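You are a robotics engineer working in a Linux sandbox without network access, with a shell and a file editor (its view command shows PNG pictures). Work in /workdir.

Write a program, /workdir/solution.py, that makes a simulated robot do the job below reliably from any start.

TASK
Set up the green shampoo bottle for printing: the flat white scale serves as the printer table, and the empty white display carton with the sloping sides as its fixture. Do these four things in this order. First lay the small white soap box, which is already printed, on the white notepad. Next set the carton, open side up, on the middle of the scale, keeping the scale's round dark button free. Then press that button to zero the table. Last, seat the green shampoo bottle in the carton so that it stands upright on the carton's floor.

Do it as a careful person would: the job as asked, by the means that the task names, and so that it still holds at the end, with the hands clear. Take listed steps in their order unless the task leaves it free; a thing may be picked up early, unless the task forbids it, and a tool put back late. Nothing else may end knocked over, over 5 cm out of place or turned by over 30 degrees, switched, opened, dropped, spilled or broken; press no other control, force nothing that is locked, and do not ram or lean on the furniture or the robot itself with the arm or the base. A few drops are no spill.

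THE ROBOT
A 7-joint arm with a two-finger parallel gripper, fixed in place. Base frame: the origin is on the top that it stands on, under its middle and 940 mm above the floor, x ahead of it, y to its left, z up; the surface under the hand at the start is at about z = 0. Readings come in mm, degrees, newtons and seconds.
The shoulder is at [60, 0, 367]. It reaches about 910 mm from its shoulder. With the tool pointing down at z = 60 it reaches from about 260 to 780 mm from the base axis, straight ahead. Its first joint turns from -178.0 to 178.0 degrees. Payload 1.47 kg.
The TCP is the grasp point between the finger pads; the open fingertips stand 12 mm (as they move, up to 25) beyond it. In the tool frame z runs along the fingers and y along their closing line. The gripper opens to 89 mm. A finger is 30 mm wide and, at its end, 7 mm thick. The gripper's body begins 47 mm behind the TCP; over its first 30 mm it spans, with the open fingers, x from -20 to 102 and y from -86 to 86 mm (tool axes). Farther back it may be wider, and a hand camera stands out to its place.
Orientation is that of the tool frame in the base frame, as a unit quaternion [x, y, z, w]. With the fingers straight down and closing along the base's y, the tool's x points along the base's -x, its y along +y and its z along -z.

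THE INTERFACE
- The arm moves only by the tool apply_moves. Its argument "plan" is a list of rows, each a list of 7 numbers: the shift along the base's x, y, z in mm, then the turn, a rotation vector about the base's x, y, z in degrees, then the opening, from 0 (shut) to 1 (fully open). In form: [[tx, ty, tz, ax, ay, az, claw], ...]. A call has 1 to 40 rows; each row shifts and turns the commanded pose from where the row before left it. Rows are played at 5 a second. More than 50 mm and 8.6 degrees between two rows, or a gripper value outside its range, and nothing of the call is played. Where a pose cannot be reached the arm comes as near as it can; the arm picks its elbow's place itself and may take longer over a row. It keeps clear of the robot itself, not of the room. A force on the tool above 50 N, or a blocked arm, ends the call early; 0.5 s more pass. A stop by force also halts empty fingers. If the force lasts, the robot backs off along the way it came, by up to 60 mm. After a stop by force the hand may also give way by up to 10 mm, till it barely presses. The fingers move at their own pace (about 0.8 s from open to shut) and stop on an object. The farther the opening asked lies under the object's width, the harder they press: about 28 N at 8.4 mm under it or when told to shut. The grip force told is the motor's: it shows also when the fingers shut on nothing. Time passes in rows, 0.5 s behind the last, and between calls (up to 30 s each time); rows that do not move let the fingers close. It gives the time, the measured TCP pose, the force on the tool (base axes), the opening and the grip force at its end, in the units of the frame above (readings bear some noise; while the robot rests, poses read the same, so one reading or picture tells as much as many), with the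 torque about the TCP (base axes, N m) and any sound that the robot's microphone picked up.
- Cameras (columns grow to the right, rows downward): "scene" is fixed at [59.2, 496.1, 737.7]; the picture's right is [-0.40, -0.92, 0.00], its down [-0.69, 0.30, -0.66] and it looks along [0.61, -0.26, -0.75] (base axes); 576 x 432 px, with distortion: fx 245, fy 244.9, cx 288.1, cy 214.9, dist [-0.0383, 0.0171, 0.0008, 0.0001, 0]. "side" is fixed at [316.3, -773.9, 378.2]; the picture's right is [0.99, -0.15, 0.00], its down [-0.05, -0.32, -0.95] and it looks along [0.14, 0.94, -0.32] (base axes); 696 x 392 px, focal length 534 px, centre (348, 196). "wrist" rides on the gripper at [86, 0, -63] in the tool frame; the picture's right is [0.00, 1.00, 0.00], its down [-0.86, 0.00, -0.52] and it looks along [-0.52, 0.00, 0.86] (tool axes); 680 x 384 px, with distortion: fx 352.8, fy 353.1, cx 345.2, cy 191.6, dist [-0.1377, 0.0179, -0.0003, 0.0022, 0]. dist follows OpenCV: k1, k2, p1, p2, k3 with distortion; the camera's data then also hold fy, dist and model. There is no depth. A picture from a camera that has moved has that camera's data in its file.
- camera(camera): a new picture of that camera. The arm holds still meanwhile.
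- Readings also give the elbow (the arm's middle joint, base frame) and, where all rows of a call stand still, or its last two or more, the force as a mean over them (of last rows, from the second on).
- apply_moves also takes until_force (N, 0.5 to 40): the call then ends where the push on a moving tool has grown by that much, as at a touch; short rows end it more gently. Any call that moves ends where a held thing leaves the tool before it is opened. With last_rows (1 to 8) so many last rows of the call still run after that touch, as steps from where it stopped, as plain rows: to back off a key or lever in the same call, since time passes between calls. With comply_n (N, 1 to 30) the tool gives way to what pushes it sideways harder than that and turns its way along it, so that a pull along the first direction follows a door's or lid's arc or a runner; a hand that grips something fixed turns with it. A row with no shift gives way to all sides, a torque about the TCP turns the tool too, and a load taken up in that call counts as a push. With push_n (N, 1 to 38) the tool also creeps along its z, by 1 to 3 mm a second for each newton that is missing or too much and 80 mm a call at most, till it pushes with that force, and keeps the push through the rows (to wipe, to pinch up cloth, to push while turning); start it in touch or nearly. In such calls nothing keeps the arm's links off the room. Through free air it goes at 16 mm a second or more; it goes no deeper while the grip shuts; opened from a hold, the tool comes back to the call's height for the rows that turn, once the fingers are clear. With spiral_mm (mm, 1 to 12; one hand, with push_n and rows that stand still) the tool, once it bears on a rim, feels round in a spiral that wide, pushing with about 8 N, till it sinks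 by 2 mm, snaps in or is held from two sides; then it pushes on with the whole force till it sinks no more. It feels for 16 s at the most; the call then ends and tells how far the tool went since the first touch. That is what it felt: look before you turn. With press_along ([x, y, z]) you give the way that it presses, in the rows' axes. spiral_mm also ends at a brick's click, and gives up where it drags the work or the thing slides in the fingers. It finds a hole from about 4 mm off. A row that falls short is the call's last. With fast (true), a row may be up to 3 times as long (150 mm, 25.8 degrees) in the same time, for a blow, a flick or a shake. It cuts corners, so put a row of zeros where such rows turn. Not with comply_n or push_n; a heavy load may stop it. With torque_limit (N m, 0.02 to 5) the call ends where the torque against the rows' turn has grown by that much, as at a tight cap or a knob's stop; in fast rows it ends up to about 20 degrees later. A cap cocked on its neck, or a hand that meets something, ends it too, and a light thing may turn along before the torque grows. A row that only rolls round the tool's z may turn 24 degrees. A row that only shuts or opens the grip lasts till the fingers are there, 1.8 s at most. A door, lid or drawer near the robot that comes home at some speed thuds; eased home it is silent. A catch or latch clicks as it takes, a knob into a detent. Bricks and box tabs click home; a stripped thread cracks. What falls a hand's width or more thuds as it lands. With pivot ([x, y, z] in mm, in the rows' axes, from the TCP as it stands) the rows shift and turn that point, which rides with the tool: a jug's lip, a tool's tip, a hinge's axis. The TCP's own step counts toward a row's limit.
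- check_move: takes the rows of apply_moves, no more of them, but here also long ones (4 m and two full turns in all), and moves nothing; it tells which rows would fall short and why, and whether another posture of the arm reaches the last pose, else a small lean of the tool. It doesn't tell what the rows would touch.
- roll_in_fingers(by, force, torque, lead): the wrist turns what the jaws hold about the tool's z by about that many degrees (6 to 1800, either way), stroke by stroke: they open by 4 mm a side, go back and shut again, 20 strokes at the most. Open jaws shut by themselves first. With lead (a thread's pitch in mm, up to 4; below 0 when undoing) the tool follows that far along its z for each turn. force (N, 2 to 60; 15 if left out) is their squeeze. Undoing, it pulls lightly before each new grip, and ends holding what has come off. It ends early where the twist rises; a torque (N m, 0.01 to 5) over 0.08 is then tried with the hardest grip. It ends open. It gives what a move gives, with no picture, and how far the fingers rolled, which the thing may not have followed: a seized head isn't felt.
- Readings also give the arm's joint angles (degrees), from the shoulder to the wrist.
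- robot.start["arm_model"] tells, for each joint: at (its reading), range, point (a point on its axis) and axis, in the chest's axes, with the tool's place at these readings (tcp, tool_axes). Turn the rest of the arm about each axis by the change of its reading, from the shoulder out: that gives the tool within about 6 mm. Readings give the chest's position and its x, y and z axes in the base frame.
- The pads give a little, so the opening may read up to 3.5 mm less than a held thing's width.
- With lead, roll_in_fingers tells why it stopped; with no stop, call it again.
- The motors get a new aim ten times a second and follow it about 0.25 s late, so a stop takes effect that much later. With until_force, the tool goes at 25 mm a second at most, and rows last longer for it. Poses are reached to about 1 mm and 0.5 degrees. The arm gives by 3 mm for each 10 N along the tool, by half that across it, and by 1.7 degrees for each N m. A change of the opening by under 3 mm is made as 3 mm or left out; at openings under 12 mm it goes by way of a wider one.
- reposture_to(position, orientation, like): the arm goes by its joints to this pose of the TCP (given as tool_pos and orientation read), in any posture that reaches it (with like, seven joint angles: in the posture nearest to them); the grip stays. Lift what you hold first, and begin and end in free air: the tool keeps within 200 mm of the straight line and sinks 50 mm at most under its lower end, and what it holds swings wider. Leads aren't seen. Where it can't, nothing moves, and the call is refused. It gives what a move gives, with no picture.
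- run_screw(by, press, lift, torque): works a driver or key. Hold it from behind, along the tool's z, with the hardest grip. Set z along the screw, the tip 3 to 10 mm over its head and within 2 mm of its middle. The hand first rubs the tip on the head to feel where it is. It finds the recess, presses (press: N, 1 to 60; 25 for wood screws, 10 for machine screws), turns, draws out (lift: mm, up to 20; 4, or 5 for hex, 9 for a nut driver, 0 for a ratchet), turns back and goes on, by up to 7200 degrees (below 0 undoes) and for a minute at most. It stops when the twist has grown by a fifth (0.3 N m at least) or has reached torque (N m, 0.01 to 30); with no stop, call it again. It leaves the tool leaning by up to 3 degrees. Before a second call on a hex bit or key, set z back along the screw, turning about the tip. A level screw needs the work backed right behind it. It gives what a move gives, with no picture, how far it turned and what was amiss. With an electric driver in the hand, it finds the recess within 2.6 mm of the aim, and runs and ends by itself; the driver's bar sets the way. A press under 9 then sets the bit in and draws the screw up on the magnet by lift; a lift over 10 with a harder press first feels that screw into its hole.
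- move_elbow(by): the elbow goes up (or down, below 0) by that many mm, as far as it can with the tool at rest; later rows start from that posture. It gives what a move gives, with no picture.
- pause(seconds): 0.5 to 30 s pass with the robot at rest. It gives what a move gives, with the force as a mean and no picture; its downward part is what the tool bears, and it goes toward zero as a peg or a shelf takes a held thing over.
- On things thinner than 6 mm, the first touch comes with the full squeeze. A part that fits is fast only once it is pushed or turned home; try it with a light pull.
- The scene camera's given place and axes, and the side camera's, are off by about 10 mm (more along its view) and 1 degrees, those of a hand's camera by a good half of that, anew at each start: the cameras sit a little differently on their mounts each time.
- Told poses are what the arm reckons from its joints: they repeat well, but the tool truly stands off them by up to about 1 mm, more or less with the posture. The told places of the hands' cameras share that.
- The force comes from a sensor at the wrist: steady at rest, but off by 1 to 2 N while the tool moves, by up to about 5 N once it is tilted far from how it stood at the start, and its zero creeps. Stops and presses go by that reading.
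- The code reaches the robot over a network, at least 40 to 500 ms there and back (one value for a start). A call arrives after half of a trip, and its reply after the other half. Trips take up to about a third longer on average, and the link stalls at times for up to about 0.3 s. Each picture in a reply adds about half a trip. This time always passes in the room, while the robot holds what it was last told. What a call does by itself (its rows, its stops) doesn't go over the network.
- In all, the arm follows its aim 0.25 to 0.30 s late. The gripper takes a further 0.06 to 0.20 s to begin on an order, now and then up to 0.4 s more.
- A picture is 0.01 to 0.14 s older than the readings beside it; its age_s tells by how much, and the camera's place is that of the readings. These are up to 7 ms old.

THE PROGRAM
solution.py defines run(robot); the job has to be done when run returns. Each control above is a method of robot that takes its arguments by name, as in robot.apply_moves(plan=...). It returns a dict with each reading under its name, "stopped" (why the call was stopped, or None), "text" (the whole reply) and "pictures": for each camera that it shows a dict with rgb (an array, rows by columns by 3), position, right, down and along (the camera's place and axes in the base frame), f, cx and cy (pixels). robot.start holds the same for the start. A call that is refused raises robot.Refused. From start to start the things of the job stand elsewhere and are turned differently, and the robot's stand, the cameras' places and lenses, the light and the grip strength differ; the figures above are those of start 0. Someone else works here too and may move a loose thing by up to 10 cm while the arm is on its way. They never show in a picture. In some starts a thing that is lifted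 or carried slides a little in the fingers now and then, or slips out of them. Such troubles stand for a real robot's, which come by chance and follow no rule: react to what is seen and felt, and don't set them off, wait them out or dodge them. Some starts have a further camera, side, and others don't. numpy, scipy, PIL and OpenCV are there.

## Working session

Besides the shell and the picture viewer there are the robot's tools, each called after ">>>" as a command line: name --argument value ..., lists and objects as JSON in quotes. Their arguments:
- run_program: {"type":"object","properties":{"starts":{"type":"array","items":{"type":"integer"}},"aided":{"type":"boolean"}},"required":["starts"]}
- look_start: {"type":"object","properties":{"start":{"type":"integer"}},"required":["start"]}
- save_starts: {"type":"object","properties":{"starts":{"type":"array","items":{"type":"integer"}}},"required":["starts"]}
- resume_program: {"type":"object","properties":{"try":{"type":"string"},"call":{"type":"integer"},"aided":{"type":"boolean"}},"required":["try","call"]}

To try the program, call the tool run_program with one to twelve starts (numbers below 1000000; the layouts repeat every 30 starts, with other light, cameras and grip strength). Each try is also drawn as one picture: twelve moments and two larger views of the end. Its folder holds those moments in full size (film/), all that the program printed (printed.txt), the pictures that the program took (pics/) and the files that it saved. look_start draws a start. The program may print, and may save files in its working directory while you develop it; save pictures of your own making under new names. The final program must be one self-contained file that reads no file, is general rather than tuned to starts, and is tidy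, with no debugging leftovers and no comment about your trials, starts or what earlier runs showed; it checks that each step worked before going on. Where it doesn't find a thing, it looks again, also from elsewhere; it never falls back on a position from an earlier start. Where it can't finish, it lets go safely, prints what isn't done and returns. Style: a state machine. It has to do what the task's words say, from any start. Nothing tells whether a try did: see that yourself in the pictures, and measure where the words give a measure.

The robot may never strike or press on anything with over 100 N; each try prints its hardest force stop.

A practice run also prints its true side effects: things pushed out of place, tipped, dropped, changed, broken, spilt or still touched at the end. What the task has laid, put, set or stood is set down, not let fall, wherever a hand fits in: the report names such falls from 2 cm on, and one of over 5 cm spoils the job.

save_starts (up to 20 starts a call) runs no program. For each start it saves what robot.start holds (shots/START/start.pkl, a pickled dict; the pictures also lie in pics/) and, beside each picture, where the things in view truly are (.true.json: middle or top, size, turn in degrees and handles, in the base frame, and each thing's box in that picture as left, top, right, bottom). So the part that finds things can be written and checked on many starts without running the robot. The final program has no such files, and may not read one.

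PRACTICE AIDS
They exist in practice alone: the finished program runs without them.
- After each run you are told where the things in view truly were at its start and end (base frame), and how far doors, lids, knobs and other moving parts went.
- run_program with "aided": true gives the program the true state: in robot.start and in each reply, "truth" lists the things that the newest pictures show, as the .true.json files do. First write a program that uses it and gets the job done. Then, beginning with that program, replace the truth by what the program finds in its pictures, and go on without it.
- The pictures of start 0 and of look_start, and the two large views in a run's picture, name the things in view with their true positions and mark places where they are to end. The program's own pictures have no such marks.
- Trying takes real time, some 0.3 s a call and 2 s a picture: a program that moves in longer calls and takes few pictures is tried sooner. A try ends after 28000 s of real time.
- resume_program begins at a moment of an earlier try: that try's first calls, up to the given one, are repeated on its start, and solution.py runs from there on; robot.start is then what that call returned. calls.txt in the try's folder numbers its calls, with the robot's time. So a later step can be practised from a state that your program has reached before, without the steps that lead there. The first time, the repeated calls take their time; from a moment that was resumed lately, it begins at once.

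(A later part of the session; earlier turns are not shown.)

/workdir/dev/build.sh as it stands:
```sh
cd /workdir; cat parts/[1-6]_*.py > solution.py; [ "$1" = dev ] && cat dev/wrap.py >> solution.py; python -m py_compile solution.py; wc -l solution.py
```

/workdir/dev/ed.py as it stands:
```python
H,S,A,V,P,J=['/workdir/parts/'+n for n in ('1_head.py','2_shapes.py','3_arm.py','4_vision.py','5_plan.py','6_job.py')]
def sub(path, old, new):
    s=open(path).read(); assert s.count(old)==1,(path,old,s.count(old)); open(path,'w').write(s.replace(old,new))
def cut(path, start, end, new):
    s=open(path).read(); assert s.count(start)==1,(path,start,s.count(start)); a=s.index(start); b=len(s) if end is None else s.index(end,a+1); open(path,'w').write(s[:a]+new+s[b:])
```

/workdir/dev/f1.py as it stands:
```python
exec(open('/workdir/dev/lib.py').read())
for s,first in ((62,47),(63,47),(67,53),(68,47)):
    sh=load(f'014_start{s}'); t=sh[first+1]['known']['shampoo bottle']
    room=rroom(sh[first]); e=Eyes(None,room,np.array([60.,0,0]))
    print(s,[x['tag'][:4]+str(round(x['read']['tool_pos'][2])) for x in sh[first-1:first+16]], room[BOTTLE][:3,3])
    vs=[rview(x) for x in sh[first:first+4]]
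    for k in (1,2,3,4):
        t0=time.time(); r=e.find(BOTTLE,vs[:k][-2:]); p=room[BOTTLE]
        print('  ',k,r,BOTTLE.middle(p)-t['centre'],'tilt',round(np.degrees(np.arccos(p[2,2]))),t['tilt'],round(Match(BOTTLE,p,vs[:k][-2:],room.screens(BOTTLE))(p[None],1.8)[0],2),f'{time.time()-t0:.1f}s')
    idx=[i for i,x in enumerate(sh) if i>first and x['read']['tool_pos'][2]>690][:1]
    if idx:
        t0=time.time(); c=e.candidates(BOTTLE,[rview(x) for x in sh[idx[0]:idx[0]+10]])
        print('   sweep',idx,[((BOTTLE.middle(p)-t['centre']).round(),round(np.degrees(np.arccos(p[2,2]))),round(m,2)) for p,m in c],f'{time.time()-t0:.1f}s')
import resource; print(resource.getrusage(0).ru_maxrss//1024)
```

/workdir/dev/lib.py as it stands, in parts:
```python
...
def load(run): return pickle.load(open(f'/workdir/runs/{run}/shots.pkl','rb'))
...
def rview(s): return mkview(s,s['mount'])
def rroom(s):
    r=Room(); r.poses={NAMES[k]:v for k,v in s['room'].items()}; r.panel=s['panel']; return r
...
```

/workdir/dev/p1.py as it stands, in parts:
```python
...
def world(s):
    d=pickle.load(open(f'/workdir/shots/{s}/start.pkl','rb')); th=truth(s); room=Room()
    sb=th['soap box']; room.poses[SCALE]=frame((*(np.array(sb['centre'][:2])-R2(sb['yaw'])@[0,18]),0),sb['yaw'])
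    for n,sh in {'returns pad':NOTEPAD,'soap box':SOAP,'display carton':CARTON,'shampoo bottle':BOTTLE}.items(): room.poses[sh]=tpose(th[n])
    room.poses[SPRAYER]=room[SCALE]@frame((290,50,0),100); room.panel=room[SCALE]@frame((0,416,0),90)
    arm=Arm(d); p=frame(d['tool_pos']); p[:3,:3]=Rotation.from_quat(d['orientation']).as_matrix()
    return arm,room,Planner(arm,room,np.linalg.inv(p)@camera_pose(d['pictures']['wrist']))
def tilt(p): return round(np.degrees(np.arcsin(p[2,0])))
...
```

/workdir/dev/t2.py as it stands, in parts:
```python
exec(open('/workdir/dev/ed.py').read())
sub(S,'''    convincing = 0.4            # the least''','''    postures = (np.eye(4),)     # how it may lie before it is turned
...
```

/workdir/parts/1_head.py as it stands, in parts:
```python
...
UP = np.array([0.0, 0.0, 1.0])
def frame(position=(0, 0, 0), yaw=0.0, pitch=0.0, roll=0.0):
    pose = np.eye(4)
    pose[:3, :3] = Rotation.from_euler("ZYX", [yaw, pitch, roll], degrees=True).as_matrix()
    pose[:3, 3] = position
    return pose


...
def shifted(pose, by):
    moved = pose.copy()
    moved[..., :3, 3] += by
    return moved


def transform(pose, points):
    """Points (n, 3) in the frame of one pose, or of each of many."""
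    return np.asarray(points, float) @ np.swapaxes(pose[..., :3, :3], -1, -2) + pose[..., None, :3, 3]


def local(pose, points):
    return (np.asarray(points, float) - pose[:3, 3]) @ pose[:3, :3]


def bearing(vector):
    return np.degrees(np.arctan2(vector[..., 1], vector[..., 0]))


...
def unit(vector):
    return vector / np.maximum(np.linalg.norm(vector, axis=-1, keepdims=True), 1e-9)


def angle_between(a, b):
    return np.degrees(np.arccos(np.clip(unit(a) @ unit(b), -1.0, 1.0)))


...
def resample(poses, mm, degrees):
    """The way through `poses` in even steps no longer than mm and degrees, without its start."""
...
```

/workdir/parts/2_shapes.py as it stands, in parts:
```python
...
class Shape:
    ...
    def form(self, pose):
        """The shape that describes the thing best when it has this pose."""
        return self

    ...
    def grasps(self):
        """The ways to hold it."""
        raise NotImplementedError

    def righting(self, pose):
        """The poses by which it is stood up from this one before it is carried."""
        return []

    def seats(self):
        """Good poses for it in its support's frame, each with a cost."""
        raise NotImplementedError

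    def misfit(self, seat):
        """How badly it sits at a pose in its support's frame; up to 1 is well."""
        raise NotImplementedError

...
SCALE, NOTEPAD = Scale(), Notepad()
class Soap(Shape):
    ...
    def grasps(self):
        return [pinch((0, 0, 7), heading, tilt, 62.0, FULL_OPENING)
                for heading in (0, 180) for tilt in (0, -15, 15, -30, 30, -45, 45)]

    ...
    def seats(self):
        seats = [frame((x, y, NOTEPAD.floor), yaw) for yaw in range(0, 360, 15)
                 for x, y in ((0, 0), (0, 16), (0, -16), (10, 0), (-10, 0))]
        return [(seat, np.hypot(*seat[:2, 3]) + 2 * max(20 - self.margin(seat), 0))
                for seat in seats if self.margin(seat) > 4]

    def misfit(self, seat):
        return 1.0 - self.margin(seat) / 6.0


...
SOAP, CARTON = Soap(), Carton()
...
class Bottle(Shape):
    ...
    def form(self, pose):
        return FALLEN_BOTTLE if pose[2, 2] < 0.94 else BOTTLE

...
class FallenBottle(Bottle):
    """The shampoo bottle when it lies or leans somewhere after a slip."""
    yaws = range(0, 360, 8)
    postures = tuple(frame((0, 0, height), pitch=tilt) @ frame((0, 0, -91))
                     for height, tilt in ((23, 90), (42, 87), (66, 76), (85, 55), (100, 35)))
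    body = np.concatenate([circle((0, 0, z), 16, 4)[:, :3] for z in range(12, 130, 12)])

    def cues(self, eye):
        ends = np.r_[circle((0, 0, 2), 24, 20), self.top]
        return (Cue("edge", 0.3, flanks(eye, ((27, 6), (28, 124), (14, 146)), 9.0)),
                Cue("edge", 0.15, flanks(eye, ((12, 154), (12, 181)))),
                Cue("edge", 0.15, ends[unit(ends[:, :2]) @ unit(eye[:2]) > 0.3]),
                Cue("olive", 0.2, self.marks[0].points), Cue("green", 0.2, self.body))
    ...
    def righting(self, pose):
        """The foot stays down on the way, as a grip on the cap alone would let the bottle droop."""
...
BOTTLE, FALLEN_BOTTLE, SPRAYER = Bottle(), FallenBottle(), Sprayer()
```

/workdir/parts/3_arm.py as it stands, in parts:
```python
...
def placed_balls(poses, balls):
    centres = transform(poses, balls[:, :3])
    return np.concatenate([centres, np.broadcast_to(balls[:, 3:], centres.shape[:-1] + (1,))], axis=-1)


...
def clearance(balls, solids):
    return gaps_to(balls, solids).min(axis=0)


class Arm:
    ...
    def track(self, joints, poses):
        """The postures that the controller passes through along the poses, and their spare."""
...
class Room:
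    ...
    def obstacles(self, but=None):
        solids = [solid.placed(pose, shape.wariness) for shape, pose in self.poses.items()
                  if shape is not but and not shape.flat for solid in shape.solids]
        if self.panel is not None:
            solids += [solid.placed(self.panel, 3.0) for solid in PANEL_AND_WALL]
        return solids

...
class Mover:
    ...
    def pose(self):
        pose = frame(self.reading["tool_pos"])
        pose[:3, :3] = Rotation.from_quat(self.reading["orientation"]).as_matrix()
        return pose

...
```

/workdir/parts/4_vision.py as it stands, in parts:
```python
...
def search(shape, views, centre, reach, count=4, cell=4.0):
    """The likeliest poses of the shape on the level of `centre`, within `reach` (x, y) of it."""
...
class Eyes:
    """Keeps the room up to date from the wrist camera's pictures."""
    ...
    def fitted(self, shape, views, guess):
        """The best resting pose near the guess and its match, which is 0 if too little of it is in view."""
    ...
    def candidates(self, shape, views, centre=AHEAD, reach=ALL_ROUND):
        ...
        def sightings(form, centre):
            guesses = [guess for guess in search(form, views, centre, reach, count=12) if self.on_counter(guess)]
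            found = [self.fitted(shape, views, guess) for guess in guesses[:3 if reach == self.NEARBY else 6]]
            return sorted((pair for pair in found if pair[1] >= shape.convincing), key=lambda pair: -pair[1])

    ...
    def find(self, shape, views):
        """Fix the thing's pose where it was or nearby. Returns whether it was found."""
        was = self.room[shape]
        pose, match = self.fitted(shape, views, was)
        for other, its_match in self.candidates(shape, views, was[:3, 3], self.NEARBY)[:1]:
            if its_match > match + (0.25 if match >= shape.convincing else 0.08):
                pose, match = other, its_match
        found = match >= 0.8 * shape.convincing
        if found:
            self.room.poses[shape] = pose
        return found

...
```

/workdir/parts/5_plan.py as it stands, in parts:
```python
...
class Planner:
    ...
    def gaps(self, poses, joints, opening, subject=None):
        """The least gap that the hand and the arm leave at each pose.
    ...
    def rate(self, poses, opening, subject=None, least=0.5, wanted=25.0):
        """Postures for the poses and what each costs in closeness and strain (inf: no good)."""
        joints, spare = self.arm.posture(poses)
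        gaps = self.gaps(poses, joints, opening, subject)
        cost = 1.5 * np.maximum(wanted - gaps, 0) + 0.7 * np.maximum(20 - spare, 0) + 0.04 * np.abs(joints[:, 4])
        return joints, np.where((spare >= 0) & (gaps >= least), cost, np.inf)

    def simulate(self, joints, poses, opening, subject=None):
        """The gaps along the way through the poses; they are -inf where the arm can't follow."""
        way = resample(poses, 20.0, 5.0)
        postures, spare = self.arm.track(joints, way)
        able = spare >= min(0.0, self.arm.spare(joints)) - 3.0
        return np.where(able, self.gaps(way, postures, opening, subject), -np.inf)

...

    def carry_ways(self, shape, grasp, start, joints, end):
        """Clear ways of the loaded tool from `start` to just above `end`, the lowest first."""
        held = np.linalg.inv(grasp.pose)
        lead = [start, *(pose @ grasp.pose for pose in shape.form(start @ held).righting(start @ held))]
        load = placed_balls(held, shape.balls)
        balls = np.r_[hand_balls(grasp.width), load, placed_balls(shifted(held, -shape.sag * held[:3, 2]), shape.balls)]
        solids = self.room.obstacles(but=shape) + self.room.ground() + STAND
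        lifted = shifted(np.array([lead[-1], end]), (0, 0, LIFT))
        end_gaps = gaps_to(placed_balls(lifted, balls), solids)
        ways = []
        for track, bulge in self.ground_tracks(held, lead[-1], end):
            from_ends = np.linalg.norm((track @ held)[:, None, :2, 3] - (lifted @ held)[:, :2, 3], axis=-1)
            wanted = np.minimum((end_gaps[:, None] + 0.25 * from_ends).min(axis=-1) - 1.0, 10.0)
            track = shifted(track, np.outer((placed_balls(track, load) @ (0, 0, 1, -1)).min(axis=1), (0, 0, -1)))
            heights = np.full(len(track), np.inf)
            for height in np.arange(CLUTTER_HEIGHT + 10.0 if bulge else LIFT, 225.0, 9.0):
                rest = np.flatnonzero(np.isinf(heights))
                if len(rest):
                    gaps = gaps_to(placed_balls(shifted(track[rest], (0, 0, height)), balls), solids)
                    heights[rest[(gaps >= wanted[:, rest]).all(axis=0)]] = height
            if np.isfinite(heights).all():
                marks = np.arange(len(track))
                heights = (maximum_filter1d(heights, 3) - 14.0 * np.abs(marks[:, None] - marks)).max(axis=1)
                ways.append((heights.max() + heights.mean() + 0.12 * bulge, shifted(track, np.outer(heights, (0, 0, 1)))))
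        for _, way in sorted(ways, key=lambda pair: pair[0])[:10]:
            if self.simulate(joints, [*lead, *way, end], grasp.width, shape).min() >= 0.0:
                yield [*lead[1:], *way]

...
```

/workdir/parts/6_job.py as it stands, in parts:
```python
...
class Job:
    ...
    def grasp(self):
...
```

```bash
cd /workdir && kill -- -$(cat /tmp/bash_jobs.1000/9608acf83961/pid); cat > dev/f3.py <<'P'
exec(open('/workdir/dev/p1.py').read().split('if __name__')[0])
for s,c,h in ((0,(14,237,22.5),115),(1,(96,158,22.5),104)):
    arm,room,pl=world(s); b0=room[BOTTLE]
    room.poses[SOAP]=room[NOTEPAD]@frame((0,0,6),90)
    room.poses[CARTON]=room[SCALE]@min([st for st,c in CARTON.seats() if c==0],key=lambda st:(room[SCALE]@st)[:3,1]@unit(b0[:3,3]-room[SCALE][:3,3]))
    c=transform(room[SCALE],[c])[0]; p=frame(c,h+bearing(c),90)@frame((0,0,-91)); room.poses[BOTTLE]=p
    print(c, local(room[SCALE],transform(p,[(0,0,170)])[0]))
    for g in FALLEN_BOTTLE.grasps()[:6]:
        st=p@g.pose; (q,),(cost,)=pl.rate(st[None],58,BOTTLE)
        lead=[st,*(x@g.pose for x in FALLEN_BOTTLE.righting(p))]
        way=resample(lead,20,5); qs,sp=arm.track(q,way)
        print(tilt(g.pose),round(cost,1),q.round(),'gaps',pl.gaps(way,qs,24,BOTTLE)[::3].round(),'spare',sp[::3].round(),qs[-1].round())
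P
python dev/f3.py
```

```text
[693.76 -33.04  22.5 ] [-58.87 267.52  22.5 ]
-35 inf [ 21.  59.   0.  88. -71.  60. 142.] gaps [ 18.  39.  67.  97. 116.  90.  43.] spare [ 34.  42.  39.  44.  48.  23. -99.] [-27.  72.  32.  33.  -5.  97.  58.]
-45 24.6 [ 17.  55.   0.  92. -65.  51. 136.] gaps [ 32.  54.  83. 102. 120.  83.  25.] spare [ 41.  37.  39.  48.  40. -99. -99.] [-29.  73.  34.  35.  -1. 100.  58.]
-55 5.9 [ 13.  52.   0.  94. -56.  43. 126.] gaps [ 40.  70.  90. 106. 122.  67. -11.] spare [ 34.  35.  41.  50.  28. -99. -99.] [-29.  80.  37.  25.   1. 108.  58.]
-65 1.7 [ 10.  50.   0.  95. -43.  37. 114.] gaps [ 44.  83.  95. 110. 104.  23. -51.] spare [ 30.  35.  45.  42.  10. -99. -99.] [-35.  76.  38.  40.   4. 105.  58.]
75 1.1 [  7.  50.   0.  95. -27.  34. -83.] gaps [ 47.  88. 100. 115.  59. -20. -58.] spare [ 28.  38.  50.  31. -99. -99. -99.] [ -27.   92.   39.   10.    8.  121. -119.]
85 0.3 [   5.   50.    0.   93.   -8.   35. -101.] gaps [ 47.  87. 105.  92.  16. -51. -52.] spare [ 31.  44.  41.  14. -99. -99. -99.] [ -35.   89.   47.   25.    6.  117. -117.]
[ 660.88 -111.89   22.5 ] [ 36.03 209.42  22.5 ]
-35 inf [ 15.  63.   0.  80. -60.  68. 141.] gaps [ 18.  59. 105.  96.  53.  19. -14.] spare [34. 44. 44. 43. 49. 45. 20.] [-43.  65.  34.  50.   1.  87.  63.]
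-45 24.2 [ 11.  58.   0.  86. -55.  59. 136.] gaps [ 35.  83. 106.  82.  45.  14. -22.] spare [ 40.  42.  40.  44.  54.  37. -99.] [-37.  81.  35.  21.   4. 104.  63.]
-55 5.6 [  8.  54.   0.  90. -48.  50. 130.] gaps [ 40.  87. 105.  71.  38.   4. -42.] spare [ 41.  38.  39.  47.  48.  27. -99.] [-35.  90.  39.   5.   6. 115.  64.]
-65 1.5 [  4.  51.   0.  93. -39.  43. 120.] gaps [ 44.  89.  95.  63.  28. -12. -63.] spare [ 34.  35.  41.  52.  40.  12. -99.] [-43.  87.  46.  22.   5. 110.  64.]
75 1.0 [  1.  50.   0.  95. -25.  37. -73.] gaps [ 47.  89. 104.  60.  13. -37. -70.] spare [ 30.  35.  45.  49.  31. -99. -99.] [ -49.   83.   43.   38.   12.  106. -118.]
85 0.3 [ -2.  49.   0.  95.  -9.  35. -90.] gaps [ 47.  87.  76.  30. -22. -66. -73.] spare [ 29.  38.  51.  42.  19. -99. -99.] [ -42.   97.   43.   12.   19.  120. -115.]
```

```bash
cd /workdir && python - <<'P'
exec(open('dev/ed.py').read())
cut(S,'''    def righting(self, pose):
        """The poses by''','''    def seats(self):''','')
cut(S,'''    def righting(self, pose):''','''    def misfit(self, seat):
        return np.inf''','''    def righting(self, pose, spin):
        """The poses by which it is stood up over its foot, and turned by `spin` as it rises."""
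        axis, radius = pose[:3, 2], self.size[1] / 2
        turn = angle_between(axis, UP) * unit(np.cross(axis, UP))
        poses = []
        for share in np.linspace(0.0, 1.0, 17):
            risen = shifted(pose, share * radius * axis * (1, 1, 0))
            risen[:3, :3] = (Rotation.from_rotvec(spin * share ** 2 * UP, degrees=True)
                             * Rotation.from_rotvec(share * turn, degrees=True)).as_matrix() @ pose[:3, :3]
            poses.append(shifted(risen, (8.0 + radius * (np.hypot(*risen[:2, 2]) - np.hypot(*axis[:2]))) * UP))
        return np.array(poses)

''')
sub(P,'''        held = np.linalg.inv(grasp.pose)
        lead = [start, *(pose @ grasp.pose for pose in shape.form(start @ held).righting(start @ held))]
''','''        held = np.linalg.inv(grasp.pose)
        lead = [start] if shape.form(start @ held) is shape else self.way_up(grasp, start, joints)
        if lead is None:
            return
''')
sub(P,'''    def carry_ways(self''','''    def way_up(self, grasp, start, joints):
        """The tool's way that stands the fallen bottle up, or None.

        Its foot stays down meanwhile, as it would droop from a grip on the cap alone."""
        for spin in (0, 50, -50, 100, -100):
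            poses = FALLEN_BOTTLE.righting(start @ np.linalg.inv(grasp.pose), spin)
            way = [start, *(poses @ grasp.pose)]
            gaps = clearance(placed_balls(poses, BOTTLE.balls), self.room.obstacles(but=BOTTLE))
            if gaps.min() > min(gaps[0], 0.0) - 6.0 and self.simulate(joints, way, grasp.width, BOTTLE).min() > 2.0:
                return way
        return None

    def carry_ways(self''')
P
sed -i "s/for name,sup,seats in (('direct',room\[CARTON\],BOTTLE.seats()),.*/for name,sup,seats in (('direct',room[CARTON],BOTTLE.seats()),):/" dev/f2.py
timeout 100 python dev/f2.py rec; timeout 450 python dev/f2.py "range(0,10)"
```

```text
62  direct t-65/25 1s
63  direct NONE 0s
67  direct NONE 0s
68  direct t-65/25 1s
0 [ 14. 237.  22.] 115  direct t75/-15 2s
0 [ 51. 217.  22.] 115  direct t75/-15 2s
1 [ 96. 158.  22.] 104  direct t75/-15 1s
1 [ 32. 279.  22.] -15  direct NONE 0s
2 [125. 155.  22.] -87  direct t85/-5 2s
2 [134. 163.  22.] 68  direct t75/-15 1s
3 [-58. 280.  22.] -115  direct NONE 16s
3 [-73. 219.  22.] 137  direct t-55/35 2s
4 [150. 103.  22.] 72  direct t85/-5 1s
4 [121. 228.  22.] 15  direct NONE 0s
5 [ 13. 329.  22.] -41  direct NONE 2s
5 [159. 181.  22.] -48  direct NONE 0s
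6 [180. 211.  22.] 23  direct NONE 8s
6 [145. 244.  22.] -149  direct t-55/35 2s
7 [ 31. 238.  22.] -146  direct NONE 2s
7 [-99. 216.  22.] -9  direct t85/-5 7s
8 [-77. 267.  22.] -178  direct t-65/24 13s
8 [100. 241.  22.] -4  direct NONE 0s
9 [191. 130.  22.] -178  direct NONE 6s
9 [129.  89.  22.] -105  direct NONE 0s
```

```bash
cd /workdir && python - <<'P'
exec(open('/workdir/dev/lib.py').read())
sh=load('014_start62'); print([(i,sh[i]['tag'],sh[i]['room']['shampoo bottle'][:3,3].round()) for i in (42,43,44,45)])
P
bash dev/resume.sh 014_start62 44
```

```text
[(42, 'approach shampoo bottle', array([567., 355.,   0.])), (43, 'approach shampoo bottle', array([567., 355.,   0.])), (44, 'plan shampoo bottle', array([553., 177.,  15.])), (45, 'plan shampoo bottle', array([553., 177.,  15.]))]
1785 solution.py
```

>>> resume_program --try "014_start62" --call 124 --aided true

```text
start 62: the program ran to its end; ended at 484 s after 143 calls; force stops 0; side effects: none; picture: runs/017_start62/film.png
truly, at the start (base frame, mm): soap box middle [450.0, 148.0, 35.0], turned 0.0 degrees; returns pad middle [254.0, 148.0, 3.0], turned 119.0 degrees; display carton middle [261.0, 408.0, 48.0], turned 8.0 degrees; kitchen scale pan top [450.0, 148.0, 18.0], turned 0.0 degrees; kitchen scale tare button middle [505.0, 44.0, 19.0], slid to -0.0 (shut 0.0, open 2.0); shampoo bottle middle [568.0, 355.0, 91.0], turned -1.0 degrees; display carton top [261.0, 408.0, 3.0], turned 8.0 degrees; black cloth mask pack middle [42.0, 366.0, 27.0], turned 99.0 degrees; pink and green mask pack middle [45.0, 410.0, 22.0], turned -164.0 degrees; kids mask pack middle [78.0, 387.0, 6.0], turned 166.0 degrees; kids mask pack middle [-102.0, 432.0, 45.0], turned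 116.0 degrees; kids mask pack middle [-149.0, 412.0, 67.0], turned -173.0 degrees; kids mask pack middle [-156.0, 438.0, 57.0], turned 179.0 degrees; purple and pink mask pack middle [-253.0, 315.0, 23.0], turned 113.0 degrees
truly, at the end (base frame, mm): soap box middle [250.0, 149.0, 23.0], turned 28.0 degrees; returns pad middle [254.0, 148.0, 3.0], turned 119.0 degrees; display carton middle [449.0, 149.0, 65.0], turned 90.0 degrees; kitchen scale pan top [450.0, 148.0, 18.0], turned 0.0 degrees; kitchen scale tare button middle [505.0, 44.0, 19.0], slid to -0.0 (shut 0.0, open 2.0); shampoo bottle middle [448.0, 149.0, 112.0], turned 98.0 degrees; display carton top [449.0, 149.0, 21.0], turned 90.0 degrees
truly, parts that move: kitchen scale tare button slides from 0 (shut) to 2 (open) mm: -0 at the start, -0 to 1.6 on the way, -0 at the end; spray bottle trigger turns from 0 (shut) to 20 (open) degrees: -0 at the start, -0 to -0 on the way, -0 at the end
Done.
```

```bash
cd /workdir && grep -v "find.*True" runs/017_start62/dev.txt | cut -c1-200 | head -90
```

```text
 279.3 PLAN shampoo bottle
 294.4 PLAN shampoo bottle
 310.2 APPROACH shampoo bottle
 322.3 GRASP shampoo bottle
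 323.9    grip 0.0 -> 23.2
 323.9 CARRY shampoo bottle
 323.9    way True [31, 30, 27, 23, 17, 10, 25, 25, 25, 25, 25, 25, 25, 25, 25, 25] grasp [-15.   0. 172.] tilt 75 J [ -9.  40.   6. 116.  26.  26.  72.]
 326.1    [truth] shampoo bottle [591.0, 84.0, 22.0] -9.0 -> [589.0, 84.0, 30.0] -10.0 tilt 90
 326.1    held: model [589.  82.  30.] 90 true [589.0, 84.0, 30.0] 90 torque [-0.38, -0.06, -0.02] F [-0.7, 0.9, -2.6] 28.1
 333.6    [truth] shampoo bottle [589.0, 84.0, 30.0] -10.0 -> [567.0, 355.0, 113.0] 67.0 tilt 0
 333.6    held: model [567. 354. 115.] 0 true [567.0, 355.0, 113.0] 0 torque [-0.01, 0.0, -0.09] F [0.0, 0.7, -3.1] 27.7
 333.6    find carton #12 n1 False m 0.00 cov 0.00 at [397 139  18] err [ 0 -1  0] 0
 333.6 SET_DOWN shampoo bottle
 338.0    stop: touch dz 26.0 F [-0.3, 0.8, 0.0] open 23.2
 339.4    grip 48.0 -> 47.5
 341.7 CHECK shampoo bottle
 345.6    reposture [ 73.   4.  -8. 140. -90.  51. 137.]
 345.6    [truth] shampoo bottle [567.0, 355.0, 113.0] 67.0 -> [569.0, 355.0, 91.0] 67.0 tilt 0
 351.7    find carton #14 n2 False m 0.57 cov 0.40 at [397 139  18] err [ 0 -1  0] 0
 351.7 PLAN carton
 365.1 APPROACH carton
 375.9 GRASP carton
 377.3    grip 0.0 -> 2.7
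 377.3 CARRY carton
 377.3    way True [43, 52, 52, 52, 52, 52, 52, 52, 52, 52, 43] grasp [ 3. 90. 90.] tilt 15 J [ 40.   1.  -6. 159. -26.  30. 145.]
 379.4    [truth] carton [397.0, 140.0, 66.0] 93.0 -> [397.0, 138.0, 91.0] 93.0 tilt 0
 379.4    held: model [396. 139.  91.] 0 true [397.0, 138.0, 91.0] 0 torque [-0.09, -0.04, 0.01] F [-0.5, 0.7, -0.3] 25.1
 381.1    [truth] carton [397.0, 138.0, 91.0] 93.0 -> [449.0, 149.0, 90.0] 90.0 tilt 0
 381.1    held: model [449. 149.  91.] 0 true [449.0, 149.0, 90.0] 0 torque [-0.09, -0.01, 0.01] F [-0.2, 0.7, -0.1] 25.3
 381.1 SET_DOWN carton
 385.7    stop: touch dz 24.8 F [-0.4, 0.6, 0.8] open 2.7
 387.1    grip 27.0 -> 27.0
 389.4 CHECK carton
 391.3    [truth] carton [449.0, 149.0, 90.0] 90.0 -> [449.0, 149.0, 66.0] 90.0 tilt 0
 395.0 ZERO scale
 406.9    stop: touch dz 6.6 F [-0.8, 0.4, 2.6] open 0.0
 409.5 PLAN shampoo bottle
 423.5 APPROACH shampoo bottle
 433.0 GRASP shampoo bottle
 434.6    grip 0.0 -> 23.2
 434.6 CARRY shampoo bottle
 434.6    way True [44, 44, 44, 44, 44, 48, 71, 71, 71, 53, 53] grasp [  0.   0. 176.] tilt 0 J [33. 38.  2. 89. -1. 53. 81.]
 437.3    [truth] shampoo bottle [569.0, 355.0, 91.0] 67.0 -> [568.0, 354.0, 135.0] 67.0 tilt 0
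 437.3    held: model [566. 355. 134.] 0 true [568.0, 354.0, 135.0] 0 torque [-0.11, -0.06, -0.01] F [-0.4, 0.8, -2.5] 28.3
 441.6    [truth] shampoo bottle [568.0, 354.0, 135.0] 67.0 -> [449.0, 148.0, 144.0] 98.0 tilt 0
 441.6    held: model [447. 148. 143.] 0 true [449.0, 148.0, 144.0] 0 torque [-0.09, -0.04, 0.0] F [-0.2, 0.7, -2.7] 27.8
 441.6 SET_DOWN shampoo bottle
 446.8    stop: touch dz 22.6 F [-0.6, 0.8, -1.7] open 23.2
 448.2    grip 48.0 -> 47.5
 450.6 CHECK shampoo bottle
 452.4    [truth] shampoo bottle [449.0, 148.0, 144.0] 98.0 -> [448.0, 149.0, 112.0] 98.0 tilt 0
 456.1 REVIEW 
 461.5    reposture [ 48. -41.  -0. 162. -13.  64. 114.]
 466.2    reposture [ 77.   1.  19. 141. -29.  80. 157.]
 475.4    reposture [  2. -29.   1. 154.  18.  48. 112.]
 475.4 RETIRE 
 483.5 END done ['carton', 'scale', 'soap box', 'shampoo bottle'] cpu 57 pics 43 setbacks 0
```

```bash
cd /workdir && cat > dev/f4.py <<'P'
exec(open('/workdir/dev/lib.py').read())
for d in sorted(glob.glob('runs/01[1-3]_*')):
    run=d.split('/')[-1]; sh=load(run); o=run
    ls=[int(l.split('#')[1].split()[0]) for l in open(d+'/dev.txt') if 'find shampoo' in l and ' n2 ' in l]
    for i in ls:
        room=rroom(sh[min(i+1,len(sh)-1)]); e=Eyes(None,room,np.array([60.,0,0])); vs=[rview(x) for x in sh[i-1:i+1]]
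        was=room[BOTTLE]; up=e.fitted(BOTTLE,vs,was)[1]
        r=[e.fitted(BOTTLE,vs,g) for g in search(FALLEN_BOTTLE,vs,was[:3,3]*(1,1,0),e.NEARBY,count=3)]
        r=[(m,p) for p,m in r if BOTTLE.form(p) is FALLEN_BOTTLE]
        m,p=max(r,key=lambda x:x[0]) if r else (0,was)
        o+=f' | {sh[i]["tag"][:4]} up {up:.2f} fall {m:.2f} t{np.degrees(np.arccos(p[2,2])):.0f}'
    print(o,flush=True)
P
timeout 570 python dev/f4.py
```

```text
011_start0 | plan up 0.80 fall 0.37 t36 | chec up 0.55 fall 0.41 t42 | revi up 0.60 fall 0.41 t57
011_start1 | plan up 0.77 fall 0.42 t91 | chec up 0.62 fall 0.45 t35 | revi up 0.62 fall 0.34 t59
011_start3 | plan up 0.83 fall 0.37 t34 | chec up 0.62 fall 0.34 t92 | revi up 0.60 fall 0.46 t52
011_start5 | plan up 0.83 fall 0.36 t36 | chec up 0.71 fall 0.27 t58 | revi up 0.67 fall 0.51 t83
012_start16 | plan up 0.83 fall 0.44 t26 | chec up 0.60 fall 0.38 t87 | revi up 0.67 fall 0.43 t85
012_start17 | plan up 0.79 fall 0.34 t33 | chec up 0.59 fall 0.46 t36 | revi up 0.65 fall 0.43 t100
012_start18 | plan up 0.84 fall 0.35 t79 | chec up 0.64 fall 0.51 t35 | revi up 0.67 fall 0.50 t86
012_start19 | plan up 0.75 fall 0.31 t36 | chec up 0.57 fall 0.43 t35 | revi up 0.66 fall 0.43 t98
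013_start32 | plan up 0.84 fall 0.35 t27 | chec up 0.60 fall 0.37 t38 | revi up 0.66 fall 0.60 t61
013_start33 | plan up 0.83 fall 0.39 t111 | chec up 0.70 fall 0.35 t32 | revi up 0.66 fall 0.44 t85
013_start37 | plan up 0.79 fall 0.36 t35 | plan up 0.78 fall 0.34 t98 | chec up 0.60 fall 0.26 t50 | revi up 0.67 fall 0.44 t94
013_start38 | plan up 0.82 fall 0.43 t37 | chec up 0.70 fall 0.32 t87 | revi up 0.71 fall 0.43 t86
```

```bash
cd /workdir && python - <<'P'
exec(open('dev/ed.py').read())
sub(S,'''    yaws = range(0, 360, 8)
''','''    yaws = range(0, 360, 8)
    convincing = 0.57
''')
sub(V,'return sorted((pair for pair in found if pair[1] >= shape.convincing)','return sorted((pair for pair in found if pair[1] >= form.convincing)')
sub(V,'(0.25 if match >= shape.convincing else 0.08)','(0.25 if match >= shape.form(pose).convincing else 0.08)')
P
python dev/f1.py; bash dev/build.sh dev
```

```text
62 ['plan341', 'plan292', 'plan341', 'plan423', 'plan422', 'plan700', 'plan700', 'plan700', 'plan700', 'plan700', 'plan500', 'plan500', 'plan501', 'plan500', 'plan500', 'plan759', 'plan760'] [552.58 176.7   15.  ]
   1 False [-1.45 90.69 76.13] tilt 24 90 0.16 0.6s
   2 True [-1.56  0.53  0.39] tilt 90 90 0.69 2.4s
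   3 True [-2.13  0.33  2.17] tilt 91 90 0.75 2.1s
   4 True [-2.13  0.33  2.55] tilt 90 90 0.69 2.3s
   sweep [51] [(array([-0., -2., -1.]), 88, 0.67)] 19.8s
63 ['plan272', 'plan350', 'plan432', 'plan432', 'plan699', 'plan699', 'plan700', 'plan700', 'plan700', 'plan500', 'plan500', 'plan500', 'plan500', 'plan500', 'plan760', 'plan760', 'plan760'] [505.92 195.54  21.  ]
   1 False [-159.08  -52.46   90.  ] tilt 0 90 0.04 0.6s
   2 True [ 1.17 -0.56  2.66] tilt 91 90 0.64 2.4s
   3 True [ 1.37 -0.5   2.05] tilt 91 90 0.66 1.9s
   4 True [ 2.2  -1.27  5.65] tilt 93 90 0.72 1.8s
   sweep [50] [(array([ 4., -1.,  1.]), 90, 0.65)] 19.8s
67 ['plan285', 'plan351', 'plan388', 'plan400', 'plan700', 'plan700', 'plan699', 'plan700', 'plan700', 'plan500', 'plan500', 'plan500', 'plan500', 'plan500', 'plan760', 'plan760', 'plan760'] [470.63 264.08  21.  ]
   1 False [35.63 -9.92 45.  ] tilt 0 76 0.15 0.6s
   2 True [ 1.94  0.15 -2.34] tilt 75 76 0.66 2.3s
   3 True [ 1.19  0.14 -1.3 ] tilt 74 76 0.64 2.6s
   4 True [-0.37  0.81 -2.71] tilt 73 76 0.67 2.2s
   sweep [56] [(array([ 2., -0., -2.]), 74, 0.67)] 19.3s
68 ['plan308', 'plan328', 'plan367', 'plan269', 'plan700', 'plan700', 'plan700', 'plan700', 'plan700', 'plan500', 'plan500', 'plan500', 'plan500', 'plan500', 'plan760', 'plan760', 'plan760'] [689.42  59.52   0.  ]
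   1 True [18.52 63.32 69.  ] tilt 0 90 0.52 0.5s
   2 True [ 2.28 -2.82  0.26] tilt 91 90 0.68 1.8s
   3 True [ 2.61 -2.39 -3.4 ] tilt 91 90 0.72 2.1s
   4 True [  6.88   0.88 -10.27] tilt 95 90 0.73 2.0s
   sweep [50] [(array([ 2., -2.,  0.]), 90, 0.66)] 19.0s
431
1786 solution.py
```

>>> run_program --starts '[36,40,41,43]' --aided true

```text
start 36: the program ran to its end; ended at 301 s after 167 calls; force stops 0; side effects: none; picture: runs/018_start36/film.png
truly, at the start (base frame, mm): soap box middle [317.0, 34.0, 35.0], turned -45.0 degrees; returns pad middle [66.0, 289.0, 3.0], turned 64.0 degrees; display carton middle [467.0, 216.0, 48.0], turned 84.0 degrees; kitchen scale pan top [317.0, 34.0, 18.0], turned -45.0 degrees; kitchen scale tare button middle [282.0, -78.0, 19.0], slid to -0.0 (shut 0.0, open 2.0); shampoo bottle middle [741.0, 135.0, 91.0], turned 130.0 degrees; display carton top [467.0, 216.0, 3.0], turned 84.0 degrees; spray bottle trigger middle [524.0, -178.0, 225.0], turned to -0.0 degrees (shut 0.0, open 20.0); spray bottle middle [545.0, -148.0, 135.0], turned 55.0 degrees; kitchen scale middle [304.0, 21.0, 9.0], turned -45.0 degrees; sponge middle [417.0, -141.0, 16.0]
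truly, at the end (base frame, mm): soap box middle [65.0, 289.0, 23.0], turned 64.0 degrees; returns pad middle [66.0, 290.0, 3.0], turned 64.0 degrees; display carton middle [312.0, 35.0, 65.0], turned 45.0 degrees; kitchen scale pan top [317.0, 34.0, 18.0], turned -45.0 degrees; kitchen scale tare button middle [282.0, -78.0, 19.0], slid to -0.0 (shut 0.0, open 2.0); shampoo bottle middle [312.0, 39.0, 112.0], turned -155.0 degrees; display carton top [312.0, 35.0, 21.0], turned 45.0 degrees
truly, parts that move: kitchen scale tare button slides from 0 (shut) to 2 (open) mm: -0 at the start, -0 to 1.7 on the way, -0 at the end; spray bottle trigger turns from 0 (shut) to 20 (open) degrees: -0 at the start, -0 to -0 on the way, -0 at the end; barcode scanner trigger turns from 0 (shut) to 12 (open) degrees: -0 at the start, -0 to -0 on the way, -0 at the end
Done.

start 40: the program ran to its end; ended at 297 s after 163 calls; force stops 0; side effects: none; picture: runs/018_start40/film.png
truly, at the start (base frame, mm): soap box middle [750.0, 98.0, 35.0], turned 0.0 degrees; returns pad middle [312.0, 128.0, 3.0], turned 97.0 degrees; display carton middle [752.0, 345.0, 48.0], turned 80.0 degrees; kitchen scale pan top [750.0, 98.0, 18.0], turned 0.0 degrees; kitchen scale tare button middle [805.0, -6.0, 19.0], slid to -0.0 (shut 0.0, open 2.0); shampoo bottle middle [867.0, 471.0, 91.0], turned 112.0 degrees; kitchen scale middle [750.0, 80.0, 9.0], turned 0.0 degrees; black cloth mask pack middle [342.0, 316.0, 27.0], turned 99.0 degrees; kids mask pack middle [378.0, 337.0, 6.0], turned 166.0 degrees
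truly, at the end (base frame, mm): soap box middle [314.0, 129.0, 23.0], turned -173.0 degrees; returns pad middle [312.0, 128.0, 3.0], turned 97.0 degrees; display carton middle [751.0, 96.0, 66.0], turned 90.0 degrees; kitchen scale pan top [750.0, 98.0, 18.0], turned 0.0 degrees; kitchen scale tare button middle [805.0, -6.0, 19.0], slid to -0.0 (shut 0.0, open 2.0); shampoo bottle middle [867.0, 471.0, 91.0], turned 112.0 degrees; display carton top [751.0, 96.0, 21.0], turned 90.0 degrees
truly, parts that move: kitchen scale tare button slides from 0 (shut) to 2 (open) mm: -0 at the start, -0 to 1.6 on the way, -0 at the end; spray bottle trigger turns from 0 (shut) to 20 (open) degrees: -0 at the start, -0 to -0 on the way, -0 at the end
PLAN: no way to bring the shampoo bottle to the carton
PLAN: no way to bring the shampoo bottle to the carton
PLAN: no way to bring the shampoo bottle to the carton
Not done: seat the shampoo bottle in the carton.

start 41: the program ran to its end; ended at 293 s after 166 calls; force stops 0; side effects: none; picture: runs/018_start41/film.png
truly, at the start (base frame, mm): soap box middle [500.0, 148.0, 35.0], turned 0.0 degrees; returns pad middle [299.0, -85.0, 3.0], turned -61.0 degrees; display carton middle [398.0, 409.0, 48.0], turned 71.0 degrees; kitchen scale pan top [500.0, 148.0, 18.0], turned 0.0 degrees; kitchen scale tare button middle [555.0, 44.0, 19.0], slid to -0.0 (shut 0.0, open 2.0); shampoo bottle middle [736.0, 420.0, 91.0], turned -119.0 degrees; display carton top [398.0, 409.0, 3.0], turned 71.0 degrees; kitchen scale middle [500.0, 130.0, 9.0], turned 0.0 degrees; spray bottle trigger middle [796.0, 144.0, 225.0], turned to -0.0 degrees (shut 0.0, open 20.0); spray bottle middle [790.0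, 180.0, 135.0], turned 100.0 degrees; sponge middle [695.0, 95.0, 16.0]; kids mask pack middle [128.0, 387.0, 6.0], turned 166.0 degrees; black cloth mask pack middle [92.0, 366.0, 27.0], turned 99.0 degrees; pink and green mask pack middle [95.0, 410.0, 22.0], turned -164.0 degrees
truly, at the end (base frame, mm): soap box middle [298.0, -85.0, 23.0], turned 29.0 degrees; returns pad middle [299.0, -85.0, 3.0], turned -61.0 degrees; display carton middle [499.0, 147.0, 65.0], turned 90.0 degrees; kitchen scale pan top [500.0, 148.0, 18.0], turned 0.0 degrees; kitchen scale tare button middle [555.0, 44.0, 19.0], slid to -0.0 (shut 0.0, open 2.0); shampoo bottle middle [501.0, 143.0, 112.0], turned 166.0 degrees; display carton top [499.0, 147.0, 21.0], turned 90.0 degrees; spray bottle trigger middle [796.0, 144.0, 225.0], turned to -0.0 degrees (shut 0.0, open 20.0)
truly, parts that move: kitchen scale tare button slides from 0 (shut) to 2 (open) mm: -0 at the start, -0 to 1.6 on the way, -0 at the end; spray bottle trigger turns from 0 (shut) to 20 (open) degrees: -0 at the start, -0 to -0 on the way, -0 at the end
Done.

start 43: the program ran to its end; ended at 373 s after 191 calls; force stops 0; side effects: none; picture: runs/018_start43/film.png
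truly, at the start (base frame, mm): soap box middle [400.0, 198.0, 35.0], turned 0.0 degrees; returns pad middle [227.0, 170.0, 3.0], turned -170.0 degrees; display carton middle [366.0, 447.0, 48.0], turned -77.0 degrees; kitchen scale pan top [400.0, 198.0, 18.0], turned 0.0 degrees; kitchen scale tare button middle [455.0, 94.0, 19.0], slid to -0.0 (shut 0.0, open 2.0); shampoo bottle middle [562.0, 526.0, 91.0], turned 58.0 degrees; display carton top [366.0, 447.0, 3.0], turned -77.0 degrees; spray bottle trigger middle [696.0, 194.0, 225.0], turned to -0.0 degrees (shut 0.0, open 20.0); kitchen scale middle [400.0, 180.0, 9.0], turned 0.0 degrees; sponge middle [595.0, 145.0, 16.0]; spray bottle middle [690.0, 230.0, 135.0], turned 100.0 degrees
truly, at the end (base frame, mm): soap box middle [227.0, 172.0, 23.0], turned 10.0 degrees; returns pad middle [227.0, 170.0, 3.0], turned -170.0 degrees; display carton middle [399.0, 201.0, 65.0], turned 90.0 degrees; kitchen scale pan top [400.0, 198.0, 18.0], turned 0.0 degrees; kitchen scale tare button middle [455.0, 94.0, 19.0], slid to -0.0 (shut 0.0, open 2.0); shampoo bottle middle [401.0, 202.0, 112.0], turned 122.0 degrees; display carton top [399.0, 201.0, 21.0], turned 90.0 degrees
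truly, parts that move: kitchen scale tare button slides from 0 (shut) to 2 (open) mm: -0 at the start, -0 to 1.6 on the way, -0 at the end; spray bottle trigger turns from 0 (shut) to 20 (open) degrees: -0 at the start, -0 to -0 on the way, -0 at the end
CARRY: stopped in row 5: the held thing left the tool; the commanded pose is now the measured one
Done.
```

```bash
cd /workdir && python dev/rep.py 018
```

```text
== 018_start36
CARRY  125.8    [truth] soap box [317.0, 34.0, 35.0] -45.0 -> [65.0, 289.0, 45.0] 64.0 tilt 7
SET_D  128.5    stop: touch dz 9.5 F [0.7, 0.3, -0.6] open 61.2
SET_D  129.8    stop: touch dz 45.0 F [0.4, -0.1, 0.8] open 61.2
 300.7 END done ['carton', 'scale', 'soap box', 'shampoo bottle'] cpu 96 pics 45 setbacks 0
   min2 {'scal': 0.5, 'note': 0.57, 'soap': 0.52, 'cart': 0.5, 'sham': 0.61} worst 6
== 018_start40
 251.8 !! SETBACK Setback no way to bring the shampoo bottle to the carton
 270.4 !! SETBACK Setback no way to bring the shampoo bottle to the carton
 291.5 !! SETBACK Setback no way to bring the shampoo bottle to the carton
 296.8 END done ['carton', 'scale', 'soap box'] cpu 95 pics 45 setbacks 3
   min2 {'scal': 0.59, 'note': 0.68, 'soap': 0.59, 'cart': 0.47, 'sham': 0.8} worst 3
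== 018_start41
 292.5 END done ['carton', 'scale', 'soap box', 'shampoo bottle'] cpu 98 pics 45 setbacks 0
   min2 {'scal': 0.54, 'note': 0.81, 'soap': 0.6, 'cart': 0.48, 'sham': 0.55} worst 3
== 018_start43
CARRY  269.6    stop: stopped in row 5: the held thing left the tool; the commanded pose is now the measured one dz -0.1 F [0.1, -0.1, 0.4] open 0.0
 269.6 !! SETBACK Setback stopped in row 5: the held thing left the tool; the commanded pose is now the measured one
CHECK  337.2    find shampoo bottle #45 n1 False m 0.36 cov 1.00 at [398 202  21] err [-3  0  0] 
 372.9 END done ['carton', 'scale', 'soap box', 'shampoo bottle'] cpu 108 pics 51 setbacks 1
   min2 {'scal': 0.58, 'note': 0.67, 'soap': 0.65, 'cart': 0.51, 'sham': 0.56} worst 2
```

```bash
cd /workdir && grep -n -A22 "APPROACH soap" runs/018_start36/dev.txt | cut -c1-200; ls runs/018_start36/film runs/018_start36/pics | head -30; grep -A16 "APPROACH soap" runs/00[78]_start6/dev.txt | cut -c1-160 | tail -12
```

```text
23: 100.4 APPROACH soap box
24- 105.8    find soap box #16 n1 True m 0.62 cov 0.84 at [316  33  18] err [-1 -1  0] 0
25- 108.6    find soap box #17 n1 True m 0.55 cov 0.84 at [316  33  18] err [-1 -1  0] 0
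26- 112.5 GRASP soap box
27- 114.1    grip 0.0 -> 61.2
28- 114.1 CARRY soap box
29- 114.1    way True [44, 44, 53, 44, 44, 44, 44, 44, 44, 44, 44] grasp [ 1.  0. 31.] tilt -15 J [ 10.  14.  -3. 159.  38.  20.  14.]
30- 125.8    [truth] soap box [317.0, 34.0, 35.0] -45.0 -> [65.0, 289.0, 45.0] 64.0 tilt 7
31- 125.8    find notepad #18 n1 True m 0.74 cov 0.66 at [ 66 292   0] err [0 3 0] 0
32- 125.8 SET_DOWN soap box
33- 128.5    stop: touch dz 9.5 F [0.7, 0.3, -0.6] open 61.2
34- 129.8    stop: touch dz 45.0 F [0.4, -0.1, 0.8] open 61.2
35- 131.2    grip 86.0 -> 85.4
36- 133.6 CHECK soap box
37- 137.9    reposture [ 96. -41.  -1. 164. -13.  50.  58.]
38- 137.9    [truth] soap box [65.0, 289.0, 45.0] 64.0 -> [65.0, 289.0, 23.0] 64.0 tilt 0
39- 137.9    find soap box #19 n1 True m 0.66 cov 0.80 at [ 64 290   6] err [-1  1  0] 0
40- 142.0    find soap box #20 n2 True m 0.52 cov 0.86 at [ 63 290   6] err [-2  1  0] 0
41- 142.0    find notepad #20 n2 True m 0.57 cov 1.00 at [ 64 290   0] err [-2  0  0] 0
42- 142.0 PLAN carton
43- 148.1    find scale #21 n1 True m 0.67 cov 0.96 at [302  21   0] err [-2  0  0] 0
44- 152.7    find scale #22 n2 True m 0.56 cov 1.00 at [302  20   0] err [-2 -1  0] 0
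45- 156.3    find carton #23 n1 True m 0.47 cov 0.82 at [468 216   0] err [1 0 0] 0
runs/018_start36/film:
00_0s.png
01_21s.png
02_31s.png
03_81s.png
04_100s.png
05_126s.png
06_142s.png
07_169s.png
08_203s.png
09_239s.png
10_269s.png
11_301s.png

runs/018_start36/pics:
000_scene.json
000_scene.png
000_side.json
000_side.png
000_wrist.json
000_wrist.png
005_wrist.json
005_wrist.png
009_wrist.json
009_wrist.png
013_wrist.json
013_wrist.png
017_wrist.json
017_wrist.png
021_wrist.json
 132.1 CARRY soap box
 132.1    way [43, 43, 52, 43, 43, 25, 25, 34, 34, 34, 34] grasp [ 1.  0. 31.] tilt -15 J [ 10.  14.  -4. 159.  39.  20.  13.]
 143.8    [truth] soap box [317.0, 34.0, 35.0] -45.0 -> [65.0, 291.0, 48.0] 64.0 tilt 2
 143.8    find notepad #18 n1 True m 0.75 cov 0.67 at [ 65 292   0] err [-1  3  0] 0
 143.8 SET_DOWN soap box
 149.5    stop: stopped in row 7: the force on the tool changed by as much as was asked; the commanded pose now lies on the ro dz 28.4 F [-0.2, 0.3, -1.0] open 
 151.1    grip 86.0 -> 86.4
 153.6 CHECK soap box
 157.6    reposture [ 81. -24.   2. 151.   2.  52.  37.]
 157.6    [truth] soap box [65.0, 291.0, 48.0] 64.0 -> [66.0, 293.0, 23.0] 64.0 tilt 0
 157.6    find soap box #19 n1 True m 0.59 cov 0.84 at [ 65 293   6] err [-1  0  0] -1
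 162.9    find soap box #20 n2 True m 0.48 cov 0.90 at [ 64 294   6] err [-2  1  0] 0
```

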